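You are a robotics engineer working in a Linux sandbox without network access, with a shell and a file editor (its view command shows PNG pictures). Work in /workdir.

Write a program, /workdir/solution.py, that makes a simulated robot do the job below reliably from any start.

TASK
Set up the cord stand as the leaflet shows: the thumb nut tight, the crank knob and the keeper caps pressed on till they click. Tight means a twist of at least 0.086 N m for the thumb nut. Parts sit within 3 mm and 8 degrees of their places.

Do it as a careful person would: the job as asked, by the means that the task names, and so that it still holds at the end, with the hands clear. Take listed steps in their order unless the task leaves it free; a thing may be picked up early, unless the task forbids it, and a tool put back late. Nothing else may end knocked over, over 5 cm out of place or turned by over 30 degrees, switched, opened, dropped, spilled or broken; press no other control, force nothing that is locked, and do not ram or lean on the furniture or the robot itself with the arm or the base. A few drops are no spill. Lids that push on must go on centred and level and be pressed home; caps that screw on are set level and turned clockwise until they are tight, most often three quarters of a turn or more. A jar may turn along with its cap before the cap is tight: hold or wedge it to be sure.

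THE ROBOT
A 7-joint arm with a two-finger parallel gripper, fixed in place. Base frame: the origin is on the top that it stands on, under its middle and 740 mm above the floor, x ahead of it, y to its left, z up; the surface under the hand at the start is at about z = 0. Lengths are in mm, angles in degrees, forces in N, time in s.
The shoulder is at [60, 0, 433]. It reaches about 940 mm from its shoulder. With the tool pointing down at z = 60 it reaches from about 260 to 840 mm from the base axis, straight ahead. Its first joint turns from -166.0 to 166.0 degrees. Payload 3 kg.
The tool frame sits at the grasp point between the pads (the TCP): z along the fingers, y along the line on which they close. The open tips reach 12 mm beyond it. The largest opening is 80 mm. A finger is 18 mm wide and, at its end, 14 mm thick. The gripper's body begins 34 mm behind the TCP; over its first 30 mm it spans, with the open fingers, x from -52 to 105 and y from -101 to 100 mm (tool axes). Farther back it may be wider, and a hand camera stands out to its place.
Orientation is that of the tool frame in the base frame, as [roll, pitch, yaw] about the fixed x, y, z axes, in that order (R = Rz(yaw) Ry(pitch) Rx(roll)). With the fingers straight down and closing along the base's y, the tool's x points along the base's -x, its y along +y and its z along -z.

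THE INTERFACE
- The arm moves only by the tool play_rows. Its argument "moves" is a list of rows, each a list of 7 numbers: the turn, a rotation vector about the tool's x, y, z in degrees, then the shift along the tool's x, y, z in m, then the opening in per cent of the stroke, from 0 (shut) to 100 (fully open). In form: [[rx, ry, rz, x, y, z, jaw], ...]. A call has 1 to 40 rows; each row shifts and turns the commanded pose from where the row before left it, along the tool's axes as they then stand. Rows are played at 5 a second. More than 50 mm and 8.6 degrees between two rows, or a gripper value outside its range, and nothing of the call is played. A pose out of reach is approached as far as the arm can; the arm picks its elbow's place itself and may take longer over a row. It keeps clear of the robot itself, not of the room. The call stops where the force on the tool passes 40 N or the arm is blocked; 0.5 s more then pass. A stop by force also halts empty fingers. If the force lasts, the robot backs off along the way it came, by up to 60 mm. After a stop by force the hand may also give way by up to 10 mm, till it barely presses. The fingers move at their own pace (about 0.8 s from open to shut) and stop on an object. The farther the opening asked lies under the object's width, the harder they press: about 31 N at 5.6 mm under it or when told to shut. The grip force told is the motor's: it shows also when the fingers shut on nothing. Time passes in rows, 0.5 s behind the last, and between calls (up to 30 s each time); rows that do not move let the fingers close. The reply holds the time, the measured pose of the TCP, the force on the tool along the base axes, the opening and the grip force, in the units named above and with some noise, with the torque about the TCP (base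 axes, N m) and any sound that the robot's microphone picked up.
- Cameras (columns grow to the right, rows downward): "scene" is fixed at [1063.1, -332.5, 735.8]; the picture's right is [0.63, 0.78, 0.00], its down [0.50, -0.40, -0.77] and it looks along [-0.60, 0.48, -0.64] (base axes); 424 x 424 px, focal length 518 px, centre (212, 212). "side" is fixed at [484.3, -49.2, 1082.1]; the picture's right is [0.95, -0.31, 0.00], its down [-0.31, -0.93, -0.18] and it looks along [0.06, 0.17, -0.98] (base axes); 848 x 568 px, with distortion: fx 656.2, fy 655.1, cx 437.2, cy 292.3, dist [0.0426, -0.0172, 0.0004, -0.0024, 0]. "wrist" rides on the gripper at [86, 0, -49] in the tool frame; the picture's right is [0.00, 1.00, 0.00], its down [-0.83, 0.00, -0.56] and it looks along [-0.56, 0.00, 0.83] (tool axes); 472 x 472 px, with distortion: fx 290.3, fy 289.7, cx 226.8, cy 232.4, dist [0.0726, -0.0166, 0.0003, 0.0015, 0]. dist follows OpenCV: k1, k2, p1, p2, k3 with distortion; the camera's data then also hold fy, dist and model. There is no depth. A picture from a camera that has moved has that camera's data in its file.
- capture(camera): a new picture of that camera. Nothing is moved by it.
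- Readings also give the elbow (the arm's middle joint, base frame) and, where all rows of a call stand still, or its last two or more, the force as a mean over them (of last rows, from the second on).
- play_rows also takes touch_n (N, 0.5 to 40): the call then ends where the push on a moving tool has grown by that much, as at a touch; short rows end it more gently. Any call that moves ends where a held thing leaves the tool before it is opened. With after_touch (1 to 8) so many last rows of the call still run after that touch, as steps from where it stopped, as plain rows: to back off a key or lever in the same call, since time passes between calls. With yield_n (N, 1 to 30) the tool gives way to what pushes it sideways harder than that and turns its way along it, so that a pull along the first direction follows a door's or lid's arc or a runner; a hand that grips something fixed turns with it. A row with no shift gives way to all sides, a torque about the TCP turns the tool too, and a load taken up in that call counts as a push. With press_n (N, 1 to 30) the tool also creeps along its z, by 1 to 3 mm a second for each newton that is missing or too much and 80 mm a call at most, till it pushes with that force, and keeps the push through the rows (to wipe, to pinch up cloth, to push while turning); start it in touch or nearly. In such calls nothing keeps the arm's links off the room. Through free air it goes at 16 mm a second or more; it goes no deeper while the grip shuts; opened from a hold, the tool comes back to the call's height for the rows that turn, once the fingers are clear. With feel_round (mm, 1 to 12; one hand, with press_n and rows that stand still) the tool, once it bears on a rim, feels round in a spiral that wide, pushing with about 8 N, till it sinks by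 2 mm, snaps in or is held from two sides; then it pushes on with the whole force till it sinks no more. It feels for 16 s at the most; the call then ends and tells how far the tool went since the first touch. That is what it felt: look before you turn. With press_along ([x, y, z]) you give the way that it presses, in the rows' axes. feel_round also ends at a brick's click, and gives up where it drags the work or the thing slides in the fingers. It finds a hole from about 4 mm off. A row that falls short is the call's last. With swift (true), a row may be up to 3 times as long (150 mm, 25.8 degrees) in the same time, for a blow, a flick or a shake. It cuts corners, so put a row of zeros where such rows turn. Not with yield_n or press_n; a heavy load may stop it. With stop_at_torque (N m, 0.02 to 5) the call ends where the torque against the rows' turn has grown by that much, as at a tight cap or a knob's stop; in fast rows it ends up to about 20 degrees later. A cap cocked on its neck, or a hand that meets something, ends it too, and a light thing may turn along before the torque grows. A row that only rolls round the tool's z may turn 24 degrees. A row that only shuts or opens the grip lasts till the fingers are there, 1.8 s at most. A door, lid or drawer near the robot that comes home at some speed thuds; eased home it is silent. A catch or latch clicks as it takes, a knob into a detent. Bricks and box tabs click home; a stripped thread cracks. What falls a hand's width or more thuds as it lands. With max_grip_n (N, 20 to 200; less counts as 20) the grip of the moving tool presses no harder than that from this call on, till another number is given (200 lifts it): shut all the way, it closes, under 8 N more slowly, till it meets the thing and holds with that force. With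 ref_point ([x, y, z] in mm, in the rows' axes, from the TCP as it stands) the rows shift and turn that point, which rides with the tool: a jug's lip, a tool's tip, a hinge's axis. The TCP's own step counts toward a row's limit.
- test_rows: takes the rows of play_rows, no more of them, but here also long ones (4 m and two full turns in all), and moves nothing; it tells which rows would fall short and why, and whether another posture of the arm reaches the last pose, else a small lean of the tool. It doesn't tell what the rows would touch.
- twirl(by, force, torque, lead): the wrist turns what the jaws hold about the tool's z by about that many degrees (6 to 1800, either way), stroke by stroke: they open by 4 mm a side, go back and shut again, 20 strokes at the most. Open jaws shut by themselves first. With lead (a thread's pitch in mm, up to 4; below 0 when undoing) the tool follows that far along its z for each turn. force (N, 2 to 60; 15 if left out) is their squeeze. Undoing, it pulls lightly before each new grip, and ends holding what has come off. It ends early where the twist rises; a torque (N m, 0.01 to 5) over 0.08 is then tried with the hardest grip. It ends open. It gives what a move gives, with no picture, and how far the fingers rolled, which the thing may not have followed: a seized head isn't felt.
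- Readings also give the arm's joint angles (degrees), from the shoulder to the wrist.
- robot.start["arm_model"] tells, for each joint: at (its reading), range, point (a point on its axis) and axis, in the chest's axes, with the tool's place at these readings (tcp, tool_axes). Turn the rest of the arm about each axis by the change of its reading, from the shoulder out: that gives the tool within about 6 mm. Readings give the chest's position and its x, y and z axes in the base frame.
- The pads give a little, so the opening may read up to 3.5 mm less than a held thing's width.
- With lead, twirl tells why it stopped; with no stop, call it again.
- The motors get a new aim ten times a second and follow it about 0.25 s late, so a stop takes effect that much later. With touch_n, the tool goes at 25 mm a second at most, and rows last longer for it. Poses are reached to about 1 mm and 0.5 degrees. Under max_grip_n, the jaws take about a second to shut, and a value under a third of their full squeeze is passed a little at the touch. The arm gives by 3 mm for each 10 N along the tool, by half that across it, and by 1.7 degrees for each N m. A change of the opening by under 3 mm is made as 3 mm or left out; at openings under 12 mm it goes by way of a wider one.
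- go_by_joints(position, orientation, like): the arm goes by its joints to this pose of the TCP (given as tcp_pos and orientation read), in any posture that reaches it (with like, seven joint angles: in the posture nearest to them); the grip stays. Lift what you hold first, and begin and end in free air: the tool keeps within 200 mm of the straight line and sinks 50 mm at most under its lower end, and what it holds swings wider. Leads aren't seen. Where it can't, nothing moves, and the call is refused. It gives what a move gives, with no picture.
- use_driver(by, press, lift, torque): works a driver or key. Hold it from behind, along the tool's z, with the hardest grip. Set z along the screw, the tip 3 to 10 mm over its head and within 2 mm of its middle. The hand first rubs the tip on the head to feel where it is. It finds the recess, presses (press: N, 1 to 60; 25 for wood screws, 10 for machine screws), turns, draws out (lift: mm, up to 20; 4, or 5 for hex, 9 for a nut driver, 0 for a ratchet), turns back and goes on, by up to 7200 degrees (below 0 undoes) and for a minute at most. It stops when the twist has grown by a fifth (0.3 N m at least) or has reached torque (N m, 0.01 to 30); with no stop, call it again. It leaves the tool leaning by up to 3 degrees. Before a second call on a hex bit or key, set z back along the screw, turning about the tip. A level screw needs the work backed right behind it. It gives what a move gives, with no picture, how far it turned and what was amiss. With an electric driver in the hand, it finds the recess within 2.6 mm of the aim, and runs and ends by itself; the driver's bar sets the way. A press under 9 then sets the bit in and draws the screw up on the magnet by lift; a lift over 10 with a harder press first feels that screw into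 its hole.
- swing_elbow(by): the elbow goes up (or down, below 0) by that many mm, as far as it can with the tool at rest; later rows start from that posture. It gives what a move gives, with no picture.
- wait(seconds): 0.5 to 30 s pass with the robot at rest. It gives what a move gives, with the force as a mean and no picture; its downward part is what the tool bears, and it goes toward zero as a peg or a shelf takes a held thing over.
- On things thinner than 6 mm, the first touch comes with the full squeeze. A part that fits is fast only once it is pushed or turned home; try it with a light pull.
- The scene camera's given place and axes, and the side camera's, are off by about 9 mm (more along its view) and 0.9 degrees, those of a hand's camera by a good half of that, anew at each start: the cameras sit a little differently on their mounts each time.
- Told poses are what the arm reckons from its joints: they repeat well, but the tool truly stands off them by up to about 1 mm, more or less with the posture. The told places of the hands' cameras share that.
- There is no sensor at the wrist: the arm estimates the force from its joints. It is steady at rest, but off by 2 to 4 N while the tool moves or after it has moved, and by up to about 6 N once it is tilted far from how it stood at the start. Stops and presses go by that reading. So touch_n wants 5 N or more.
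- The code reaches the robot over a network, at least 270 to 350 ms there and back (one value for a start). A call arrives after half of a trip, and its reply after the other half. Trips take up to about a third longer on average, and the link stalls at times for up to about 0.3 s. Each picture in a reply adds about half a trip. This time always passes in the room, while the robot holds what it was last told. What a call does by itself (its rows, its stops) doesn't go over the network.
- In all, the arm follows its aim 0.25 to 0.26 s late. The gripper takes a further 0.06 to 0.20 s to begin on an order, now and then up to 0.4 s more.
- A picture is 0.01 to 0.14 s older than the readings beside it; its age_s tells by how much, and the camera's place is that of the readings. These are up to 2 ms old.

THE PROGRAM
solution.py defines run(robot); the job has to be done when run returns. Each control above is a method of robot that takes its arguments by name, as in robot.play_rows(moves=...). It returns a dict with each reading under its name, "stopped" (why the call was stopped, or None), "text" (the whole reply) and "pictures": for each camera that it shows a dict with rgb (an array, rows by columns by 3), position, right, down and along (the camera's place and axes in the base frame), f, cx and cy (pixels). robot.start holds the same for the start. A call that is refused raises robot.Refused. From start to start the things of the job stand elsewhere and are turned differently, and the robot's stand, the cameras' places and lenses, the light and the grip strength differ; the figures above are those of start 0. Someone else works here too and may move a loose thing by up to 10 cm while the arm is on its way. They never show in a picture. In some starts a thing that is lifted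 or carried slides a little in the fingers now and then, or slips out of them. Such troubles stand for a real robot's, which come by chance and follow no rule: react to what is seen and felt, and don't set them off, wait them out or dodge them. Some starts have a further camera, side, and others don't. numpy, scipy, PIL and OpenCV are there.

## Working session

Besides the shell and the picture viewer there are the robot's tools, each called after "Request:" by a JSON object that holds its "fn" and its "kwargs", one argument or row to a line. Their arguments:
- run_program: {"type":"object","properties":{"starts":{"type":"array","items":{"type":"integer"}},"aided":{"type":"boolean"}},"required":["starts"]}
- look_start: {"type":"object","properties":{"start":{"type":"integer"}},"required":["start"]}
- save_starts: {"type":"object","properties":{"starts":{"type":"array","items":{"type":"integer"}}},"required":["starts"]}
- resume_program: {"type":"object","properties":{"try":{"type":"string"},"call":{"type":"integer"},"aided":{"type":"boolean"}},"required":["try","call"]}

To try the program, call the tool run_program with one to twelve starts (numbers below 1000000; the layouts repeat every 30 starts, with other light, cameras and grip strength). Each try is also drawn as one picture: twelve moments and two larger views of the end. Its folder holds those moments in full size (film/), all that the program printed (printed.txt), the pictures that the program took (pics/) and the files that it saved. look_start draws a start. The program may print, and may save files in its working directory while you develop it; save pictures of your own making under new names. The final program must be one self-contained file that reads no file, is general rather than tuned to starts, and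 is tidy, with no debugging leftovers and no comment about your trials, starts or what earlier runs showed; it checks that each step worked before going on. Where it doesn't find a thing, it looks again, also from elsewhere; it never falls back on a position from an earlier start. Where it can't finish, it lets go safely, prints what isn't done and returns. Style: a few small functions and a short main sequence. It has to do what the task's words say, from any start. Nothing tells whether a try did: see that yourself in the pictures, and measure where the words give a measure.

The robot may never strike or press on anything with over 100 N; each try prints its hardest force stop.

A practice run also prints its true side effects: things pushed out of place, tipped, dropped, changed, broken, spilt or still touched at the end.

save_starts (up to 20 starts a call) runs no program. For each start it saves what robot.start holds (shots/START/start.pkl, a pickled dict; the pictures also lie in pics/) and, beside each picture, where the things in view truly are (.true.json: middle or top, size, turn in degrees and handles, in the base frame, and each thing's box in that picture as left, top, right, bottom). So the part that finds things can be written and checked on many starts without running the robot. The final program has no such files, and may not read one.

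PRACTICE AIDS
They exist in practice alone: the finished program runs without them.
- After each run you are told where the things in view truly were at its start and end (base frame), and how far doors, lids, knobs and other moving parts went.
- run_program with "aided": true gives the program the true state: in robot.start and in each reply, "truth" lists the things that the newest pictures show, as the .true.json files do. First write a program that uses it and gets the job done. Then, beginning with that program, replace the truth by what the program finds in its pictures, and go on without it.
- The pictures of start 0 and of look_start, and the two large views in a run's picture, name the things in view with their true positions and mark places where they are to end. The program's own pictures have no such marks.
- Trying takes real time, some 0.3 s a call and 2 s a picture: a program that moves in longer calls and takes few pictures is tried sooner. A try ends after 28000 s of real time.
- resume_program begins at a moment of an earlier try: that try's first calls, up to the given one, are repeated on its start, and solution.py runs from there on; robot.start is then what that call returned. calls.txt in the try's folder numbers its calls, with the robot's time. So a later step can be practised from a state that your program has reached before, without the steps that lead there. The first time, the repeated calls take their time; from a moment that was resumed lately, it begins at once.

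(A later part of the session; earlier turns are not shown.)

```bash
cd /workdir/dev && ls && wc -l base.py arm.py vis.py scene.py act.py && cat mk.py && cat arm.py
```

```text
__pycache__
act.py
arm.py
bak
base.py
base_old.py
collect.py
data.py
debug.py
ed.py
ev.sh
fit0.py
inject.json
lg.sh
lib0.py
m1.py
m2.py
m3.py
mk.py
mont.py
near.py
ortho.py
scene.py
slips.py
sm.sh
spy.py
st.sh
t1.py
t_board.py
t_drop.py
t_drop2.py
t_eye.py
t_eye2.py
t_eye3.py
t_feas.py
t_fit.py
t_fk.py
t_fp.py
t_hyp.py
t_ident.py
t_note.py
t_probe.py
t_reg.py
t_rival.py
t_show.py
t_sight.py
t_slide.py
t_why.py
t_why2.py
t_why3.py
truth.py
vis.py
vis_old.py
whole.py
  247 base.py
  221 arm.py
  289 vis.py
  199 scene.py
  294 act.py
 1250 total
"""python3 mk.py dev|final : builds /workdir/solution.py"""
import re,sys
src=''
for n in 'base arm vis scene act'.split():
    s=open(f'/workdir/dev/{n}.py').read()
    src+=re.sub(r'^from (base|arm|vis|scene) import \*\n','\n',s)
src=re.sub(r'\n{4,}','\n\n\n',src)
if sys.argv[1]=='final': open('/workdir/solution.py','w').write(src)
else:
    open('/workdir/dev/whole.py','w').write(src)
    open('/workdir/solution.py','w').write("import sys\nsys.path.insert(0,'/workdir/dev')\nimport whole,debug\n_run=debug.install(whole)\ndef run(robot): _run(robot)\n")
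# smoke test
import pickle,types,numpy as np,builtins,ast
M=types.ModuleType('m'); exec(src,M.__dict__)
names={n.id for n in ast.walk(ast.parse(src)) if isinstance(n,ast.Name) and isinstance(n.ctx,ast.Load)}
local={n.id for n in ast.walk(ast.parse(src)) if isinstance(n,ast.Name) and not isinstance(n.ctx,ast.Load)}|{n.arg for n in ast.walk(ast.parse(src)) if isinstance(n,ast.arg)}|{n.name for n in ast.walk(ast.parse(src)) if isinstance(n,(ast.FunctionDef,ast.ExceptHandler))}
print('undefined:',names-local-set(M.__dict__)-set(dir(builtins)),'lines',src.count('\n'),'longest',max(map(len,src.split('\n'))))
sc=M.Scene(types.SimpleNamespace(start=pickle.load(open('/workdir/shots/0/start.pkl','rb'))),[])
sc.expect(M.CAP,np.array([1.,2,3]))
for k in M.DISC,M.SPRING,M.NUT,M.ROLLER,M.WHEEL,M.KNOB,M.SPOOL,M.CAP:
    for t in 0,20,90,180: list(M.grasps(sc.arm,M.Part(k,np.array([0,-200,M.half_height(k,t)]),M.tilted(30,t)),0))
print('eye',[min(((round(g.cost),g.pose.lean,round(g.lay),round(g.height),g.width) for g in M.eye_grasps(M.Part(M.EYE,np.array([0,-200.,z]),a),s)),default=None) for z,a,s in ((38,M.heading(0),-M.UP),(4,M.UP,M.heading(0)),(9,M.heading(0),M.tilted(90,98)))])
from base import *

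# ---------------------------------------------------------------- the arm

CAMERA, SIGHT = np.array([86, 0, -49]), np.array([-0.56, 0, 0.83])   # in the tool frame
TRAVEL_HEIGHT = 170
LEANS = range(-35, 51, 5)   # the hand's body stays off the table at these
JOINT_RESERVE = np.array([[4, 4, 4, 39, 55, 4, 6], [-4, -4, -4, -2, -55, -4, -6]])


def block(*spans, step=6.5):
    """Points on a box, given by its spans along x, y and z, without those of its inside and its back."""
    points = np.stack(np.meshgrid(*[np.linspace(a, b, int(abs(b - a) / step) + 2) for a, b in spans]), -1)
    shell = np.ones(points.shape[:3], bool)
    shell[1:-1, 1:-1, 1:] = False
    return points[shell]


@cache
def hand_points(opening):
    """Points on the outside of the fingers, the gripper's body, the camera with its mount, and the wrist."""
    pad = opening / 2
    finger = np.vstack([block((-9, 9), (pad, pad + 14), (12, -6)), block((-11, 11), (pad, pad + 24), (-14, -26))])
    return np.vstack([finger, finger * [1, -1, 1],
                      block((-15, 15), (-97, 97), (-34, -35)), block((-20, 20), (-101, 101), (-38, -54)),
                      block((-26, 26), (-102, 102), (-62, -68)), block((-32, 32), (-102, 102), (-75, -95), step=20),
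                      block((-52, -20), (-28, 28), (-45, -70)), block((74, 106), (-20, 20), (-53, -70)),
                      block((-53, 106), (-45, 45), (-72, -95), step=12), block((-60, 60), (-60, 60), (-130, -250), step=45)])


def viewpoint(target, yaw, lean, height):
    """The pose with the fingers at this height from which the wrist camera looks straight at the target."""
    R = Pose(target, yaw, lean).R
    eye, sight = R @ CAMERA, R @ SIGHT
    return Pose(target - eye + sight * (height + eye[2] - target[2]) / sight[2], yaw, lean)


class Arm:
    """Moves the hand in the stand's frame and keeps track of the commanded pose."""

    def __init__(self, robot):
        self.robot, self.reply = robot, robot.start
        self.opening, self.load = 80, 0   # load: how far a held part reaches from the grasp point
        self.sounds, self.shut_at = '', None
        self.set_calib(np.zeros(10))

    def set_calib(self, calib):
        self.calib, self.turn = np.array(calib, float), spin(calib[3])
        self.pivot = ([60, 0, 0] - self.calib[:3]) @ self.turn
        self.pose = self.measured()

    def measured(self):
        R = self.turn.T @ Rotation.from_euler('xyz', self.reply['orientation'], degrees=True).as_matrix()
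        yaw = azimuth(R[:, 1]) - 90
        lean = np.degrees(np.arctan2(-R[:, 2] @ heading(yaw), -R[2, 2]))
        return Pose((self.reply['tcp_pos'] - self.calib[:3]) @ self.turn, yaw, lean)

    def tool_at(self, angles):
        """The tool's place and its axes (as rows) in the base frame at these joint angles."""
        model = self.robot.start['arm_model']
        p, axes = np.array(model['tcp']), np.array(model['tool_axes'])
        for point, axis, change in list(zip(model['point'], model['axis'], np.radians(angles - model['at'])))[::-1]:
            turn = rotation(change * np.array(axis)).T
            p, axes = (p - point) @ turn + point, axes @ turn
        return p + self.reply['chest position'], axes

    def in_base(self, pose):
        return self.turn @ pose.p + self.calib[:3], (self.turn @ pose.R).T

    def joints(self, pose):
        """Joint angles for the pose, with the elbow high and a reserve at each end, and by how far they miss it."""
        goal, goal_axes = self.in_base(pose)

        def misses(angles):
            p, axes = self.tool_at(angles)
            return np.r_[p - goal, (p - goal + 200 * (axes - goal_axes)).ravel(), angles[2] / 100]
        bearing = self.bearing(pose.p)
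        low, high = np.array(self.robot.start['arm_model']['range']).T + JOINT_RESERVE
        guess = [wrap(bearing + self.calib[3]), 20, 5, 130, 0, 40, wrap(bearing - pose.yaw, -225)]
        fit = least_squares(misses, np.clip(guess, low + 1, high - 1), bounds=(low, high), max_nfev=30, ftol=1e-3)
        return fit.x, np.linalg.norm(fit.fun[:-1]) / 2

    def bearing(self, point):
        return azimuth(point - self.pivot)

    def distance(self, points):
        return np.linalg.norm((points - self.pivot)[..., :2], axis=-1)

    def in_reach(self, point):
        """The nearest point over which the upright hand moves with ease."""
        return self.pivot + np.clip(self.distance(point), 340, 720) * heading(self.bearing(point)) + point[2] * UP

    def way_up(self, pose):
        """The poses from this one to an upright one at the travel height, in easy reach and off the leaflet."""
        x, y, z = pose.p
        top = self.in_reach(np.array([x, y if z > 280 else min(y, 110), max(z, TRAVEL_HEIGHT + self.load)]))
        return [pose.raised(min(top[2] - z, max(0.6 * self.distance(pose.p) - 90, 10), 90)), Pose(top, pose.yaw)]

    def arc(self, goal):
        """Closely spaced poses from here to the goal, at height 0, that go round the arm's base and spare its wrist."""
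        def polar(pose):
            bearing = wrap(self.bearing(pose.p), -180 - self.calib[3])
            return np.array([self.distance(pose.p), bearing, wrap(pose.yaw - bearing, -135), pose.lean])
        first, last = polar(self.pose), polar(goal)
        n = int(max(np.linalg.norm(goal.p - self.pose.p) / 20, abs(last - first)[2:].max() / 7)) + 2
        return [Pose(self.pivot * [1, 1, 0] + distance * heading(bearing), bearing + turn, lean)
                for distance, bearing, turn, lean in np.linspace(first, last, n)]

    def strain(self, pose):
        """What it costs the arm to get to the pose: a hand near its own base, a swung elbow, a wound or bent wrist."""
        near = self.distance(pose.p + hand_points(40) @ pose.R.T).min()
        if near < 85 or abs(wrap(self.bearing(pose.p) - pose.yaw + 45)) > 155:
            return np.inf
        q, miss = self.joints(pose)
        excess = np.maximum([150 - near, abs(q[2]) - 15, abs(q[6] + 45) - 110, -q[5]], 0)
        return 4 * miss + excess @ [0.5, 0.5, 0.125, 0.5] if miss < 25 else np.inf

    def rows(self, poses, step):
        rows, last = [], self.pose
        for pose in poses:
            turn = Rotation.from_matrix(last.R.T @ pose.R).as_rotvec()
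            n = int(np.ceil(max(np.linalg.norm(pose.p - last.p) / step, np.degrees(np.linalg.norm(turn)) / 8)))
            for i in range(n):
                shift = (pose.p - last.p) @ last.R @ rotation(turn * i / n) / n
                rows.append([*np.degrees(turn / n).tolist(), *(shift / 1000).tolist(), self.opening / 0.8])
            last = pose
        return rows

    def row(self, *turn):
        return [*turn, 0, 0, 0, 0, 0, 0][:6] + [self.opening / 0.8]

    def call(self, control, **arguments):
        """Runs a control, notes what was heard and where the fingers last closed in; tells whether it ran through."""
        gap, self.reply = self.gap, control(**arguments)
        self.sounds += str(self.reply.get('heard', ''))
        if self.opening == 0 and self.gap < gap - 3:
            self.shut_at = self.measured().p
        return not self.reply['stopped'] and 'out of reach' not in self.reply['text']

    def play(self, rows, **options):
        return self.call(self.robot.play_rows, moves=rows, **options)

    def move(self, *poses, step=30, **options):
        """Moves straight through the poses; tells whether it got to the last one."""
        rows = self.rows(poses, step)
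        played = all(self.play(rows[first:first + 40], **options) for first in range(0, len(rows), 40))
        arrived = np.linalg.norm(self.measured().p - poses[-1].p) < 2.5
        self.pose = poses[-1] if played and arrived else self.measured()
        return arrived

    def reaches(self, *poses):
        """Whether the arm would get through the poses and up again."""
        rows = [self.row(), *self.rows([*poses, *self.way_up(poses[-1])], 50)]
        return 'would fall short' not in self.robot.test_rows(moves=rows[:40])

    def rise(self):
        """Goes up to the travel height; where the arm's own body is in the way, it goes outward first."""
        via, top = self.way_up(self.pose)
        for outward in 0, 10, 20, 30, 30:
            if self.move(via, top) or self.pose.p[2] > TRAVEL_HEIGHT + self.load - 15:
                return
            via = self.pose._replace(p=self.pose.p + outward * heading(self.bearing(self.pose.p)))
        raise Trouble('the arm does not get up')

    def by_joints(self, place, like):
        """Tells whether the arm took the order to go to the place in that posture."""
        turns = Rotation.from_matrix(place[1].T).as_euler('xyz', degrees=True)
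        try:
            self.call(self.robot.go_by_joints, position=place[0].tolist(), orientation=turns.tolist(), like=like.tolist())
        except self.robot.Refused:
            return False
        return True

    def swing(self, pose):
        """Goes to the pose by the joints. A flipped wrist is unwound in steps; one at its end is freed by tipping."""
        like = self.joints(pose)[0]
        for tip in (6, 0), (-6, 6), (-6, -6), (6, -6), (0, 6):
            steps = np.linspace(self.reply['joint angles'], like, 6)[1:-1]
            if self.by_joints(self.in_base(pose), like):
                if 'left the tool' not in self.reply['text']:
                    self.pose = self.measured() if self.reply['stopped'] else pose
                    return not self.reply['stopped']
            elif not all(self.by_joints(self.tool_at(angles), angles) for angles in steps):
                self.play([self.row(*tip)] * 2)
        self.pose = self.measured()
        return False

    def cross(self, top):
        """Goes to an upright pose at the travel height, in legs that are too short to swing wide."""
        for point in np.linspace(self.pose.p, top.p, int(np.linalg.norm(top.p - self.pose.p) / 260) + 2)[1:]:
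            pose = Pose(self.in_reach(point), top.yaw + self.bearing(point) - self.bearing(top.p))
            if not self.swing(pose):
                raise Trouble('the arm found no way')

    def travel(self, goal, last, opening):
        """Goes up, across and down to the goal, unless the way there, on to the last pose or back would fall short."""
        self.rise()
        hover, top = self.way_up(goal)
        self.cross(top)
        if self.opening > 0:
            self.grip(opening)
        return self.reaches(hover, goal, last) and self.move(hover, goal)

    def grip(self, opening):
        if opening != self.opening:
            self.opening = min(opening, 80)
            self.play([self.row()])

    @property
    def gap(self):
        return self.reply['finger_gap']

    def holds(self, width):
        return self.opening == 0 and abs(self.gap + 1 - width) < 2.5

    def press(self, force, **options):
        self.play([self.row()] * 10, press_n=force, press_along=(-UP @ self.pose.R).tolist(), **options)
        self.pose = self.measured()

    def look(self):
        return View(self.robot.capture(camera='wrist')['pictures']['wrist'], self.calib)
```

```bash
cd /workdir/dev && cat scene.py
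```

```text
from vis import *

# ---------------------------------------------------------------- the work place

MAP_X, MAP_Y, MAP_STEP = 700, 500, 4


class Scene:
    """What is known of the table: the stand and all on it, the loose parts, other things in the way."""

    def __init__(self, robot, needed):
        self.arm = Arm(robot)
        self.posts = [STUD, AXLE, ROLLER_PIN, *SPINDLES, *SOCKETS, *PEDESTALS, *EYE_HOLDERS, *DISC_RAILS]
        self.loose = [(-9, resting(kind, np.array(holder[:2])))
                      for kind, holders in ((EYE, EYE_HOLDERS), (DISC, DISC_RAILS)) for holder in holders]
        self.clutter = np.full((2 * MAP_Y // MAP_STEP, 2 * MAP_X // MAP_STEP), -99.0)
        self.balance = None
        self.needed, self.mounted = needed, []
        self.held = None   # the grasp of the part in the fingers
        self.tried, self.refuted = [], []   # grasps tried in this step; parts that were not where they seemed to be

    def room(self, points, target=None, least_radius=0, slack=0):
        """The least distance of the points from all that stands on the table but the target and smaller loose parts.
        The clutter is taken to be lower by slack."""
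        parts = [part for doubt, part in self.loose if doubt < 10 and part.kind.radius > least_radius]
        posts = np.array(self.posts + [post for part in parts for post in part.posts()])
        if target:
            posts = posts[np.hypot(*(posts[:, :2] - target.centre[:2]).T) > target.kind.gap / 2 + 5]
        x, y, z = points[points[:, 2] < 125 + self.arm.load].T[:, :, None]
        gaps = np.maximum(np.hypot(x - posts[:, 0], y - posts[:, 1]) - posts[:, 2], z - posts[:, 3])
        return min(gaps.min(initial=99), (points[:, 2] - self.clutter_at(points)).min() + slack)

    def clutter_at(self, points):
        return sample(self.clutter, (points[:, :2] + [MAP_X, MAP_Y]) / MAP_STEP)

    def crowding(self, poses, opening, target):
        """What it costs that the hand comes near other things at these poses and on its way down to them.
        Small loose parts and the clutter's height are known with doubt, so they do not rule a pose out."""
        hover, top = self.arm.way_up(poses[0])
        way = [Pose(hover.p + t * (top.p - hover.p), top.yaw, (1 - t) * hover.lean) for t in (0, 0.2, 0.5, 1)]
        cost = 0
        for pose in poses[::-1] + way:
            points = pose.p + hand_points(opening) @ pose.R.T
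            room = self.room(points, target)
            if room < 1.5 and self.room(points, target, least_radius=20, slack=25) < 1.5:
                return np.inf
            cost = max(cost, 3 * (12 - room) if room >= 1.5 else 300)
        return cost

    def lowest_clear(self, pose):
        """The pose raised till the hand and the part in it are well clear of everything."""
        while True:
            points = pose.p + hand_points(self.held.width) @ pose.R.T
            part_room = min(self.room(pose.p[None]), pose.p[2] - floor_at(pose.p, self.arm.load) - 15) - self.arm.load
            if part_room > 10 and min(self.room(points), (points[:, 2] - floor_at(points, 5)).min()) > 10:
                return pose
            pose = pose.raised(6)

    def carry(self, goal):
        """Takes the held part to the goal, no higher than need be, so that it falls softly if it slips."""
        arc = self.arm.arc(goal)
        heights = np.array([self.lowest_clear(pose).p[2] for pose in arc])
        ramps = 20 * np.maximum(abs(np.subtract.outer(*[range(len(arc))] * 2)) - 1, 0)
        route = [pose.raised(height) for pose, height in zip(arc, (heights - ramps).max(1))]
        return self.arm.move(route[0], step=8) and self.arm.move(*route[1:], goal)

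    def go(self, options, target=None, short=lambda pose: pose):
        """Takes the hand short of the best option (cost, pose, opening) that it has room for and that the arm reaches."""
        arm, options, tries = self.arm, list(options), 0
        queue = sorted((option[0], 0, i) for i, option in enumerate(options))
        while queue and queue[0][0] < np.inf and tries < 30:
            cost, stage, i = heapq.heappop(queue)
            pose, opening = options[i][1:3]
            if stage == 0:
                heapq.heappush(queue, (cost + self.crowding([short(pose), pose], opening, target), 1, i))
            elif stage == 1:
                heapq.heappush(queue, (cost + arm.strain(pose), 2, i))
            elif self.held and self.carry(short(pose)) and arm.reaches(pose) or arm.travel(short(pose), pose, opening):
                return options[i]
            else:
                tries += 1
        raise Trouble('the hand has no room or does not reach there')

    def look(self):
        view = self.arm.look()
        if self.balance is not None:
            self.note(view)
        return view

    def look_at(self, target, height, turn, lean=0, part=None):
        """Looks at the target from about that side (against its bearing), or from the next best one."""
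        def option(swing, tip):
            pose = viewpoint(target, self.arm.bearing(target) + turn + swing, tip, height)
            hidden = part and self.room(np.linspace(target, pose.p + pose.R @ CAMERA, 50), part) < part.kind.radius
            return abs(swing) / 4 + abs(tip - lean) / 3 + (30 if hidden else 0), pose, 80
        self.go(option(swing, tip) for swing in range(-180, 180, 20) for tip in range(-10, 51, 10))
        return self.look()

    def note(self, view):
        """Strikes out the sightings that the view belies and adds its own, keeping the surest of each part."""
        def belied(part):
            shown = view.shows(view.project(part.rims(view))).all() and np.linalg.norm(part.centre - view.p) < 300
            return shown and part.cover(view) < 0.05 and self.room(np.linspace(part.centre, view.p, 120), part) > 10
        view.masks = colour_masks(view, self.balance)
        self.loose = [(doubt, part) for doubt, part in self.loose if doubt < -5 or not belied(part)]
        for doubt, part in sightings(view):
            if self.room(np.linspace(part.centre, view.p, 120), least_radius=99) > 3:
                same = [s for s in self.loose if s[1].kind is part.kind and self.near(s[1], part.centre)]
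                doubt += 5 * sum(other.kind is part.kind and self.near(other, part.centre) for other in self.refuted)
                self.forget(part)
                self.loose.append(min(same + [(doubt, part)], key=lambda s: s[0]))
        self.loose = [(doubt, part) for doubt, part in self.loose if part.kind in self.needed]

    def expect(self, kind, point):
        """Notes where to look first for such a part."""
        self.loose.append((-11, resting(kind, point)))

    @staticmethod
    def near(part, point):
        return np.hypot(*(part.centre - point)[:2]) < part.kind.radius + 10

    def forget(self, part):
        self.loose = [s for s in self.loose if s[1].kind is not part.kind or not self.near(s[1], part.centre)]

    def survey(self, turn=0):
        rows = [(100, (-300, -100, 100, 280)), (-60, (330, 110, -110, -330)), (-220, (-330, -110, 110, 330))]
        return [self.look_at(np.array([x, y, 0.0]), 200, turn) for y, xs in rows for x in xs]

    def map_clutter(self, views):
        """Large areas without table are things 60 mm high; behind the board they rise like the leaflet."""
        floor = grid(range(-MAP_X, MAP_X, MAP_STEP), range(-MAP_Y, MAP_Y, MAP_STEP), 0)
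        seen = [v.shows(v.project(floor)) & (np.linalg.norm(floor - v.p, axis=2) < 750) for v in views]
        green = sum(v.at(floor, np.float32(v.masks['green'])) * s for v, s in zip(views, seen)) / np.maximum(sum(seen), 1)
        things = morph(cv2.blur(np.maximum(green, floor_at(floor) > 0), (7, 7)) < 0.45, cv2.MORPH_OPEN, 23)
        behind = (floor[..., 1] > BOARD[1]) & (abs(floor[..., 0]) < BOARD[0])
        depth = MAP_STEP * np.cumsum(np.maximum.accumulate(things & behind), axis=0)
        self.clutter = np.where(things | (depth > 0), np.clip(depth * np.tan(np.radians(55)), 60, 270), -99.0)

    def find_stand(self):
        """Finds the stand in the scene picture, or else by looking round, and checks it from above."""
        arm = self.arm
        rough = find_board(View(arm.robot.start['pictures']['scene'], arm.calib))
        for x, y in [rough[1:3]] + [550 * heading(bearing)[:2] for bearing in (0, 35, -35, 70, -70)]:
            view = self.look_at(np.array([x, y, 20.0]), 300, 0, lean=10)
            match, x, y, yaw = find_board(view)
            calib, share = fit_stand([view], np.r_[x, y, 0, yaw, np.zeros(6)], (12, 8))
            if match > 0.15 and share > 0.5 and abs(lettering([view])) > 0.03:
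                calib[3] += 180 * (lettering([view]) < 0)
                arm.set_calib(calib)
                return view
        raise Trouble('the stand was not found')

    def explore(self):
        """Measures the stand and the camera's mount, and takes stock of the table."""
        views = [self.find_stand()]
        for turn, lean, height in (-80, 0, 170), (0, 20, 150), (90, 0, 150), (180, 0, 190):
            views.append(self.look_at(40 * UP, height, turn, lean))
        self.arm.set_calib(fit_stand(views, self.arm.calib, (20, 12, 8, 5, 3, 2))[0])
        views += self.survey()
        calib, share = fit_stand(views, self.arm.calib, (4, 2, 1.5))
        if share < 0.5:
            raise Trouble('the stand could not be measured')
        self.arm.set_calib(calib)
        self.balance = reference_colour(views)
        for view in views:
            view.masks = colour_masks(view, self.balance)
        self.map_clutter(views)
        for view in views:
            self.note(view)

    def inspect(self, guess):
        """Looks at a part from three sides; gives its pose and the views, or None if it is not there."""
        kind = guess.kind
        again = 40 * sum(np.linalg.norm(other.centre - guess.centre) < 40 for other in self.refuted)
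        views = [self.look_at(guess.centre, 110 + guess.centre[2], turn + again, part=guess) for turn in (-75, 45, 165)]
        self.forget(guess)
        for cost, misfit, part in hypotheses(views, kind, guess.centre)[:1]:
            in_place = any(other.kind is kind and np.linalg.norm(other.centre - part.centre) < 10 for other in self.mounted)
            if cost < 5 and misfit < 17 and not in_place:
                part = settled(part)
                self.forget(part)
                self.loose.append((-10, part))
                return part, views
        self.refuted.append(guess)

    def find(self, kind):
        """Goes through the places where such a part was seen; if it is at none, surveys the table anew.
        What the fingers keep missing may be something else, so it is trusted less each time."""
        def misses(part):
            return sum(self.near(part, pose.p) for pose in self.tried)
        for turn in None, 90, 180:
            if turn:
                self.survey(turn)
            for _ in range(6):
                guesses = [s for s in self.loose if s[1].kind is kind and (turn or misses(s[1]) < 3)]
                found = guesses and self.inspect(min(guesses, key=lambda s: s[0] + 6 * misses(s[1]))[1])
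                if found:
                    return found
        raise Trouble(f'no {kind.name} was found')
```

```bash
cd /workdir/dev && cat act.py
```

```text
from scene import *

# ---------------------------------------------------------------- grasps

# A way to take a part. opening: of the fingers on their way down; width: between them once shut; lay, height:
# the hand's lean and height for setting the part down; ready: it is held upright and can be mounted at once.
Grasp = namedtuple('Grasp', 'cost pose opening width lay height ready')


def foot(kind):
    return STEM if kind is EYE else kind.height / 2


def tip_height(lean):
    return 13 * np.cos(np.radians(lean)) + 9 * abs(np.sin(np.radians(lean)))


def fittings(part, aim, width):
    """The grasp aimed at, kept off the floor, and for tight places narrower and higher ones: (cost, pose, opening)."""
    highest = part.centre[2] + max(0.3 * min(part.kind.height, 26) * abs(part.axis[2]) - 2, part.kind.grip - 12)
    for opening, price in (width + 18, 0), (width + 9, 16):
        points = aim.p + hand_points(opening) @ aim.R.T
        least = max((floor_at(points, 2) + 1.5 - points[:, 2]).max(), 0)
        for lift in 0, 4, 8:
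            if aim.p[2] + least + lift - tip_height(aim.lean) < highest:
                yield price + least + 4 * lift, aim.raised(least + lift), opening


def yaws_along(direction, price):
    """The hand's yaws along that heading, either way round, each with a cost for being askew."""
    return [(direction + side + skew, price * abs(skew)) for side in (0, 180) for skew in range(-30, 31, 15)]


def side_grasps(part, yaws):
    """Grasps across the part's axis. What is not upright is turned on the way to the work spot."""
    kind = part.kind
    steady = np.degrees(np.arctan2(kind.radius, kind.height / 2)) / 3
    goals = (0, 0), (90, 80), (-90, 80), (180, 130 if kind.bevel else 0)
    for (yaw, cost), lean, (goal, price) in product(yaws, LEANS, goals):
        tilt = np.degrees(np.arctan2(part.axis @ heading(yaw), part.axis[2]))
        lay = np.clip(lean + wrap(goal - tilt), LEANS[0] - 5 * (kind.height > 50), LEANS[-1])
        off = abs(wrap(tilt + lay - lean - goal))
        new_up, rest = tilted(yaw, lean - lay), half_height(kind, tilt + lay - lean)
        offset = kind.grip * part.axis * np.sign(part.axis @ tilted(yaw, lean) + 1e-6)
        shortfall = max(tip_height(lay) - rest - offset @ new_up, 0)
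        if off <= steady and shortfall < 11.5:
            ready = lean == 0 and price == 0 and abs(wrap(tilt - goal)) < 1
            cost += price + shortfall + 10 * off / steady + (abs(lean) + abs(lay)) / 10 + (0 if ready else 30)
            aim = Pose(part.centre + offset + shortfall * new_up, yaw, lean)
            for extra, pose, opening in fittings(part, aim, kind.gap):
                yield Grasp(cost + extra, pose, opening, kind.gap, lay, rest + (pose.p - part.centre) @ new_up, ready)


def carrying_grasps(part, sides):
    """Grasps that bring a lying part to the work spot as it lies. sides: the hand's yaws against its axis."""
    for side, skew, lean, shift in product(sides, (0, -15, 15), LEANS, (0, -5, 5)):
        yaw, cost = azimuth(part.axis) + side + skew, 120 + abs(shift) + abs(skew) + abs(lean) / 5
        width = part.kind.height if side % 180 else part.kind.gap
        for extra, pose, opening in fittings(part, Pose(part.centre + shift * heading(yaw), yaw, lean), width):
            yield Grasp(cost + extra, pose, opening, width, lean, part.kind.radius + pose.p[2] - part.centre[2], False)


def eye_grasps(eye, stem):
    """A guide eye is handled as a rod, and taken by the faces of its ring or by the rim, whichever stand upright.
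    To get it out of a tight place, the stem will do too."""
    by_faces = Part(EYE._replace(height=2 * STEM, bevel=1), eye.centre, -stem)
    by_rim = by_faces._replace(kind=by_faces.kind._replace(gap=2 * EYE.radius, grip=2))
    if stem[2] == -1:
        return [*side_grasps(by_faces, yaws_along(azimuth(eye.axis) + 90, 4)),
                *side_grasps(by_rim, [(azimuth(eye.axis) + side, 25) for side in (0, 180)])]
    piece = Part(EYE._replace(radius=4), eye.centre + 26 * stem, heading(azimuth(stem) + 90))
    return [*side_grasps(by_rim if abs(eye.axis[2]) > 0.7 else by_faces, yaws_along(azimuth(stem), 4)),
            *carrying_grasps(piece, (90, 270))]


def grasps(arm, part, crank):
    """All ways to take a round part; the wheel is taken so that its crank can end at +x."""
    yaws = [(yaw, 0) for yaw in range(0, 360, 15)]
    if abs(part.tilt - 90) < 5:
        return [*side_grasps(part, yaws_along(azimuth(part.axis), 2)), *carrying_grasps(part, (0, 90, 180, 270))]
    if 1 < part.tilt < 179:
        yaws = yaws_along(azimuth(part.axis), 1)
    elif part.kind is WHEEL:
        yaws = [(crank + aim, arm.strain(Pose(np.array([*AXLE[:2], 100]), aim)) + abs(wrap(2 * aim)) / 10)
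                for aim in (-45, -20, 0, 20, 45, 135, 160, 180, 200, 225)]
    return side_grasps(part, yaws)


# ---------------------------------------------------------------- taking and setting down

def close_on(scene, pose, grasp):
    """Moves the open fingers to the pose and shuts them; opens them again unless they find the part's width."""
    arm = scene.arm
    arm.grip(grasp.opening)
    if not (arm.move(pose.backed(15), step=5, touch_n=12) and arm.move(pose, step=2.5, touch_n=12)):
        raise Trouble('the fingers did not get down to the part')
    arm.grip(0)
    if not arm.holds(grasp.width):
        arm.grip(grasp.opening)
        raise Trouble('the fingers did not find the part')
    scene.held = grasp


def check_held(scene):
    if not scene.arm.holds(scene.held.width):
        raise Trouble('the part has slipped')


def take(scene, part, ways):
    """Checks from just above that the part is still there, and grips it."""
    def repeats(pose):
        return sum(np.linalg.norm(pose.p - p) < 20 and abs(wrap(pose.yaw - yaw)) < 20 for p, yaw, _ in scene.tried)
    arm, ways = scene.arm, [way._replace(cost=way.cost + 60 * repeats(way.pose)) for way in ways]
    grasp = scene.go(ways, part, short=lambda pose: pose.backed(45))
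    scene.tried.append(grasp.pose)
    if part.cover(scene.look()) < 0.3:
        raise Trouble('the part is no longer there')
    close_on(scene, grasp.pose, grasp)
    scene.forget(part)
    arm.load = np.hypot(part.kind.radius, foot(part.kind) + part.kind.grip)
    return grasp


def let_go(scene):
    """Opens the fingers a little and lifts them clear."""
    arm = scene.arm
    if arm.opening == 0:
        arm.grip(arm.gap + 13)
    scene.held, arm.load = None, 0
    arm.move(arm.way_up(arm.pose)[0], step=15)


def wrist_turn(arm, goal):
    """How far the wrist turns on the way to the goal, and how far from its middle it ends."""
    now, then = (wrap(pose.yaw - arm.bearing(pose.p) - 45) for pose in (arm.pose, goal))
    return abs(then - now) + abs(then)


def set_down(scene, kind):
    """Puts the held part on a free spot of the table where the hand can come at it from all sides.
    A lying part is laid across the arm's reach, since the hand leans best to the sides."""
    arm, held, spots = scene.arm, scene.held, grid(range(-390, 451, 30), range(-260, 100, 30), 0)
    by_ends, options = kind is not EYE and held.width != kind.gap, []
    for spot in spots[floor_at(spots, 70) == 0]:
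        cramped = (scene.clutter_at(circle(spot, UP, 140, 24)) > 0).any()
        cost = 40 * cramped + (99 - scene.room(spot[None])) / 2 + max(abs(arm.distance(spot) - 480) - 80, 0) / 4
        cost += np.linalg.norm(spot - arm.pose.p) / 15
        for turn in (-20, 0, 20, 180) if by_ends else (-90, 70, 90, 110):
            pose = Pose(spot + held.height * UP, arm.bearing(spot) + turn, held.lay)
            options.append((cost + wrist_turn(arm, pose) / 20, pose, held.width + 12))
    pose = scene.go(options, short=lambda pose: pose.raised(20))[1]
    arm.move(pose.raised(-1), step=1.5, touch_n=10)
    scene.expect(kind, arm.pose.p if arm.gap > 3 else arm.shut_at)
    let_go(scene)


def fetch(scene, kind):
    """Ends with such a part upright in the fingers. Gives the height of the grasp over the part's foot,
    and the yaws of the hand at which the part is turned as the leaflet shows."""
    for _ in range(5):
        part, views = scene.find(kind)
        crank = crank_angle(views, part) if kind is WHEEL else 0
        ways = eye_grasps(part, stem_direction(views, part)) if kind is EYE else grasps(scene.arm, part, crank)
        grasp = take(scene, part, ways)
        if grasp.ready:
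            across = 90 * (grasp.width == kind.gap)
            aims = {EYE: (across, across + 180), WHEEL: [grasp.pose.yaw - crank]}.get(kind, range(0, 360, 15))
            return grasp.pose.p[2] - part.centre[2] + foot(kind), aims
        set_down(scene, kind)
    raise Trouble('the part does not stay upright')


# ---------------------------------------------------------------- mounting

# A part, the post it goes on, the height of its foot there, and the push that it needs.
Step = namedtuple('Step', 'kind post seat push', defaults=[0])
STEPS = [*[Step(EYE, socket, 23, 15) for socket in SOCKETS],
         Step(DISC, STUD, 49), Step(DISC, STUD, 55), Step(SPRING, STUD, 61), Step(NUT, STUD, 83),
         Step(ROLLER, ROLLER_PIN, 49), Step(WHEEL, AXLE, 49), Step(KNOB, None, 61, 22),
         *[Step(SPOOL, spindle, 23) for spindle in SPINDLES],
         *[Step(CAP, spindle, 80, 22) for spindle in SPINDLES], Step(CAP, AXLE, 73, 22)]
NUT_RUN, NUT_TORQUE = 6, 0.16


def lower(scene, step, hang, aims):
    """Lowers the held part onto its post. If it slips there, it may have dropped on, and is taken again."""
    arm, kind, post, width = scene.arm, step.kind, step.post, scene.held.width
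    seat, length = np.array([post.x, post.y, step.seat + hang]), post.top - step.seat
    options = [(wrist_turn(arm, Pose(seat, aim)) / 20, Pose(seat, aim), width + 12) for aim in aims]
    home = scene.go(options, Part(kind, seat, UP), short=lambda pose: pose.raised(length + 11))[1]
    arm.sounds = ''
    if arm.holds(width) and arm.move(home.raised(length - 5), step=1.3, touch_n=8):
        arm.move(home, step=2, touch_n=8)
    if not arm.holds(width) and np.hypot(*(arm.shut_at - seat)[:2]) < 15:
        close_on(scene, home.raised(4 * bool(kind.bevel)), scene.held)
    check_held(scene)
    return home


def push_home(scene, step, home):
    """Feels for the hole if the part bears on the post's tip, and pushes it home: caps and knob till they click."""
    arm, kind, length = scene.arm, step.kind, step.post.top - step.seat
    if arm.pose.p[2] > home.p[2] + length - 4:
        arm.press(10, feel_round=5)
    if step.push or arm.pose.p[2] > home.p[2] + 3:
        arm.press(step.push or 8)
    if kind.bevel and 'snap' not in arm.sounds:
        arm.press(30)
    check_held(scene)
    if 'snap' not in arm.sounds if kind.bevel else arm.pose.p[2] > home.p[2] + min(7, length / 2):
        arm.move(home.raised(length + 11), step=5)
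        raise Trouble('the part does not go on')


def tighten(arm):
    """Runs the nut down the stud until the twist has risen to the torque."""
    start = arm.measured().p[2]
    for _ in range(8):
        arm.reply = arm.robot.twirl(by=720, force=15, torque=NUT_TORQUE, lead=1.0)
        arm.pose, arm.opening = arm.measured(), arm.gap
        if 'rose to the torque' in arm.reply['text'] and start - arm.pose.p[2] > NUT_RUN / 2:
            return
    raise Trouble('the nut does not get tight')


def check_seated(scene, step):
    kind, post = step.kind, step.post
    centre = np.array([post.x, post.y, step.seat + foot(kind) - NUT_RUN * (kind is NUT)])
    part = Part(kind, centre, heading(0) if kind is EYE else UP)
    views = [scene.look_at(centre, 150, turn, part=part) for turn in (-15, 105)]
    if max(part.cover(view) for view in views) < 0.3:
        raise Trouble('the part is not in its place')
    scene.mounted.append(part)
    scene.needed.remove(kind)
    scene.posts.append(Post(post.x, post.y, kind.radius, centre[2] + half_height(kind, part.tilt)))


def crank_pin(scene):
    wheel = Part(WHEEL, np.array([AXLE.x, AXLE.y, 55.0]), UP)
    views = [scene.look_at(wheel.centre, 150, turn, part=wheel) for turn in (-75, 45, 165)]
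    return Post(*(wheel.centre + CRANK_RADIUS * heading(crank_angle(views, wheel)))[:2], 2.5, 61 + CRANK_HEIGHT)


def mount(scene, step):
    if step.kind is KNOB:
        step = step._replace(post=crank_pin(scene))
    home = lower(scene, step, *fetch(scene, step.kind))
    push_home(scene, step, home)
    if step.kind is NUT:
        tighten(scene.arm)
    let_go(scene)
    check_seated(scene, step)


def empty_hand(scene, kind):
    """After a mishap: sets down what the fingers still hold, or notes where they lost it."""
    arm = scene.arm
    if arm.opening == 0 and arm.gap > 3:
        return set_down(scene, kind)
    if scene.held:
        scene.expect(kind, arm.shut_at)
    let_go(scene)


def persist(scene, step):
    """Does the step, and begins it anew after a mishap."""
    scene.tried.clear()
    for _ in range(10):
        try:
            return mount(scene, step)
        except Trouble as trouble:
            print(f'{step.kind.name}: {trouble}')
            empty_hand(scene, step.kind)
    raise Trouble(f'the {step.kind.name} could not be mounted')


def withdraw(scene):
    """Lowers whatever is still held till it bears, lets go and lifts the hand clear."""
    arm = scene.arm
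    if arm.opening == 0 and arm.gap > 3:
        arm.move(arm.pose.raised(15 - arm.pose.p[2]), step=3, touch_n=10)
    let_go(scene)


def run(robot):
    scene = Scene(robot, [step.kind for step in STEPS])
    try:
        scene.explore()
        for step in STEPS:
            persist(scene, step)
        print('The cord stand is set up.')
    except (Trouble, robot.Refused) as trouble:
        print(f'Stopped: {trouble}. Not mounted:', ', '.join(kind.name for kind in scene.needed))
    withdraw(scene)
```

```bash
cd /workdir/dev && cat base.py
```

```text
"""Sets up the cord stand in the order of its leaflet.

Lengths are in mm and angles in degrees. Once the stand is found, all places are in its frame:
the origin is on the table under its middle, x runs along the board, y toward the leaflet.
"""
import heapq
from collections import namedtuple
from functools import cache
from itertools import product

import cv2
import numpy as np
from scipy.optimize import least_squares
from scipy.spatial.transform import Rotation

UP = np.array([0.0, 0.0, 1.0])
BOARD = (305, 120, 9)   # half length, half width, top
PLATE = (132, 75, 21)

# What stands on the plate and the board, as upright cylinders.
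Post = namedtuple('Post', 'x y radius top')
STUD, AXLE, ROLLER_PIN = Post(2, 0, 3, 93), Post(80, 20, 4, 84), Post(80, -34, 3, 67)
SPINDLES = [Post(-98, 38, 4, 91), Post(-98, -38, 4, 91)]
SOCKETS = [Post(-40, 30, 14, 37), Post(-40, -30, 14, 37)]
PEDESTALS = [post._replace(radius=11, top=49) for post in (STUD, AXLE, ROLLER_PIN)]
EYE_HOLDERS = [Post(-190, -15, 14, 21), Post(-260, -15, 14, 21)]
DISC_RAILS = [Post(178, -20, 17, 16), Post(233, -20, 17, 16)]


class Trouble(Exception):
    """A step did not go as planned."""


# ---------------------------------------------------------------- geometry

def unit(v):
    return np.asarray(v, float) / (np.linalg.norm(v) + 1e-12)


def heading(yaw):
    return np.array([np.cos(np.radians(yaw)), np.sin(np.radians(yaw)), 0.0])


def azimuth(v):
    return np.degrees(np.arctan2(v[1], v[0]))


def wrap(angle, low=-180):
    return (angle - low) % 360 + low


def spin(yaw):
    return np.array([heading(yaw), heading(yaw + 90), UP]).T


def rotation(vector):
    return cv2.Rodrigues(np.asarray(vector, float))[0]


def tilted(yaw, tilt):
    """The upright direction, tipped toward the heading yaw."""
    return heading(yaw) * np.sin(np.radians(tilt)) + UP * np.cos(np.radians(tilt))


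class Pose(namedtuple('Pose', 'p yaw lean', defaults=[0])):
    """The fingers close across the heading yaw; the hand tips toward it by lean, camera behind."""

    @property
    def R(self):
        y, z = heading(self.yaw + 90), -tilted(self.yaw, self.lean)
        return np.array([np.cross(y, z), y, z]).T

    def raised(self, distance):
        return self._replace(p=self.p + distance * UP)

    def backed(self, distance):
        return self._replace(p=self.p + distance * tilted(self.yaw, self.lean))


# ---------------------------------------------------------------- pictures

class View:
    """A picture with its camera. calib: the stand's x, y, z, yaw and six errors of the camera mount."""

    def __init__(self, picture, calib):
        self.picture = picture
        self.log = np.log(cv2.GaussianBlur(picture['rgb'].astype(np.float32), (0, 0), 0.7) + 4)
        self.focal = np.array([picture['f'], picture.get('fy', picture['f'])])
        self.middle = np.array([picture['cx'], picture['cy']])
        self.dist = np.array(picture.get('dist', np.zeros(5)), float)
        self.place(calib)

    def place(self, calib):
        told = np.array([self.picture[k] for k in ('right', 'down', 'along')], float).T
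        turn = spin(-calib[3])
        self.R = turn @ told @ rotation(np.radians(calib[7:]))
        self.p = turn @ (self.picture['position'] + told @ calib[4:7] - calib[:3])
        return self

    def project(self, points):
        d = (points - self.p) @ self.R
        depth = np.maximum(d[..., 2], 1)
        x, y = d[..., 0] / depth, d[..., 1] / depth
        k1, k2, p1, p2, _ = self.dist
        r2 = np.minimum(x * x + y * y, 2.5)
        gain = 1 + k1 * r2 + k2 * r2 * r2
        bent = [x * gain + 2 * p1 * x * y + p2 * (r2 + 2 * x * x), y * gain + p1 * (r2 + 2 * y * y) + 2 * p2 * x * y]
        return np.stack(bent, -1) * self.focal + self.middle

    def hit(self, pixels, z):
        """Where the rays through the pixels meet the height z."""
        flat = (np.asarray(pixels, float) - self.middle) / self.focal
        xy = cv2.undistortPoints(flat.reshape(-1, 1, 2), np.eye(3), self.dist).reshape(-1, 2)
        rays = np.c_[xy, np.ones(len(xy))] @ self.R.T
        return (self.p + rays * (z - self.p[2]) / np.minimum(rays[:, 2:], -0.01)).reshape(*flat.shape[:-1], 3)

    def shows(self, pixels, margin=4):
        """Whether the pixels lie in the picture and clear of the open fingers."""
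        u, v = pixels[..., 0], pixels[..., 1]
        rows, cols = self.log.shape[:2]
        inside = (u > margin) & (u < cols - margin) & (v > margin) & (v < rows - margin)
        fingers = (v > 300 - margin) & (abs(u - 229) > 108 - margin) & ('dist' in self.picture)
        return inside & ~fingers

    def at(self, points, image=None):
        return sample(self.log if image is None else image, self.project(points))


def sample(image, pixels):
    q = np.atleast_2d(pixels[..., 0]).astype(np.float32), np.atleast_2d(pixels[..., 1]).astype(np.float32)
    values = cv2.remap(image, *q, cv2.INTER_LINEAR, borderMode=cv2.BORDER_REPLICATE)
    return values.reshape(pixels.shape[:-1] + image.shape[2:])


def grid(xs, ys, z):
    x, y = np.meshgrid(xs, ys)
    return np.dstack([x, y, np.full(x.shape, float(z))])


def line(a, b, n):
    """Edge samples, each a point and the edge's direction."""
    a, b = np.array(a, float), np.array(b, float)
    return np.c_[a + (b - a) * (np.arange(n)[:, None] + 0.5) / n, np.tile(unit(b - a), (n, 1))]


def rectangle(x, y, hx, hy, z, n):
    corners = [(x - hx, y - hy, z), (x + hx, y - hy, z), (x + hx, y + hy, z), (x - hx, y + hy, z)]
    return [line(corners[i - 1], corners[i], n) for i in range(4)]


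def circle(centre, axis, radius, n):
    a = unit(np.cross(axis, [0.31, 0.83, 0.46]))
    b, angles = np.cross(axis, a), np.arange(n)[:, None] * 2 * np.pi / n
    return np.hstack([centre + radius * (a * np.cos(angles) + b * np.sin(angles)), b * np.cos(angles) - a * np.sin(angles)])


def flanks(foot, top, radius, eye, n):
    """The two straight outlines of a cylinder, seen from eye."""
    axis = unit(np.subtract(top, foot))
    toward = eye - foot - axis * np.dot(eye - foot, axis)
    c = min(radius / np.linalg.norm(toward), 1)
    offsets = [radius * (unit(toward) * c + side * np.cross(axis, unit(toward)) * np.sqrt(1 - c * c)) for side in (1, -1)]
    return [line(foot + o, top + o, n) for o in offsets]


def snap(view, edges, reach, strength):
    """The strongest edge in the picture near each sample: its pixel, its normal, whether there is one."""
    at = view.project(edges[:, :3])
    along = view.project(edges[:, :3] + 0.1 * edges[:, 3:]) - at
    along /= np.linalg.norm(along, axis=1)[:, None] + 1e-9
    normal = np.c_[-along[:, 1], along[:, 0]]
    steps = np.arange(-reach - 1, reach + 1.01, 0.5)
    across = at[:, None] + normal[:, None] * steps[:, None]
    profile = sum(sample(view.log, across + k * along[:, None]) for k in (-1.5, 0, 1.5)) / 3
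    slope = strength(profile)
    best = np.argmax(slope[:, 1:-1], 1) + 1
    a, b, c = (slope[np.arange(len(best)), best + k] for k in (-1, 0, 1))
    shift = steps[best + 1] + 0.25 * (a - c) / np.minimum(a - 2 * b + c, -1e-6)
    return at + normal * shift[:, None], normal, (b >= a) & (b >= c) & (b > 0.05) & view.shows(at)


def any_edge(profile):
    """The strength of an edge, with changes of hue counting more than those of light."""
    colour = np.exp(profile)
    change = (colour[:, 2:] - colour[:, :-2]) / colour.mean(1, keepdims=True)
    grey = change.mean(2, keepdims=True)
    return np.linalg.norm(np.concatenate([grey, 2.5 * (change - grey)], 2), axis=2)


def wood_edge(profile):
    return abs((profile[:, 2:] - profile[:, :-2]) @ [1, -1, 0])


# ---------------------------------------------------------------- the stand

def find_board(view):
    """The board's rough place in the base frame, as (match, x, y, yaw); the yaw may be half a turn off."""
    xs, ys = np.arange(-600, 1000, 6), np.arange(-1000, 1000, 6)
    pixels = view.project(grid(xs, ys, BOARD[2]))
    colour, seen = sample(view.log, pixels), view.shows(pixels)
    warmth = np.clip(colour[..., 0] - colour[..., 1], -0.3, 0.3) * seen
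    best = (0, 0, 0, 0)
    for yaw in range(0, 180, 3):
        x, y, _ = np.moveaxis(abs(grid(*[np.arange(-390, 391, 6)] * 2, 0) @ spin(yaw)), -1, 0)
        wood = (x < BOARD[0]) & (y < BOARD[1]) & ~((x < PLATE[0]) & (y < PLATE[1]))
        green = (x < BOARD[0] + 35) & (y < BOARD[1] + 35) & ~wood
        match = cv2.filter2D(warmth, -1, np.float32(wood / wood.sum() - green / green.sum()), borderType=0)
        row, col = np.unravel_index(np.argmax(match), match.shape)
        best = max(best, (match[row, col], xs[col], ys[row], yaw))
    return best


def stand_edges(eye, fine):
    """The edges of the bare stand that show as outlines from eye."""
    edges = rectangle(0, 0, PLATE[0] - 0.2, PLATE[1] - 0.2, PLATE[2], 30) + rectangle(0, 0, *BOARD[:2], BOARD[2] - 1, 30)
    edges = [e for e in edges if np.cross(e[0, 3:], eye - e[0, :3])[2] > 10]
    if fine:
        for x, y, radius, top in [STUD, AXLE, ROLLER_PIN] + SPINDLES:
            tip = np.array([x, y, top], float)
            edges += flanks(tip - 14 * UP, tip - 2 * UP, radius, eye, 8) + [circle(tip, UP, radius - 1, 10)]
        for x, y, _, _ in SOCKETS:
            edges += rectangle(x, y, 9.85, 9.85, 37, 5) + rectangle(x, y, 4.35, 4.35, 37, 3)
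    return np.vstack(edges)


def fit_stand(views, calib, reaches):
    """Refines the calibration on the stand's edges; also gives the share of them that were found."""
    spread = np.array([50, 50, 5, 6, 6, 6, 0.6, 0.6, 0.6])   # of all but z, which stays 0
    for reach in reaches:
        edges = [stand_edges(v.place(calib).p, reach < 6) for v in views]
        found = [snap(v, e, reach, any_edge if reach < 6 else wood_edge) for v, e in zip(views, edges)]

        def misses(x):
            return np.concatenate([((v.place(np.insert(x, 2, 0)).project(e[:, :3]) - at) * normal).sum(1)[ok]
                                   for v, e, (at, normal, ok) in zip(views, edges, found)]
                                  + [(x - np.r_[calib[[0, 1, 3]], np.zeros(6)]) / spread])
        fit = least_squares(misses, np.delete(calib, 2), loss='cauchy', f_scale=reach / 4, max_nfev=8)
        calib = np.insert(fit.x, 2, 0)
    shown = sum(v.shows(v.place(calib).project(e[:, :3])).sum() for v, e in zip(views, edges))
    return calib, (abs(fit.fun) < 1).sum() / max(shown, 100)


def lettering(views):
    """How much more white lettering lies on the plate's front strip than on its back strip."""
    strip = grid(np.arange(-30, 50), np.arange(-66, -53), PLATE[2])
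    return sum(np.sign(side[0]) * v.at(strip * side)[..., 0].std()
               for v in views for side in ([1, 1, 1], [-1, -1, 1]))
```

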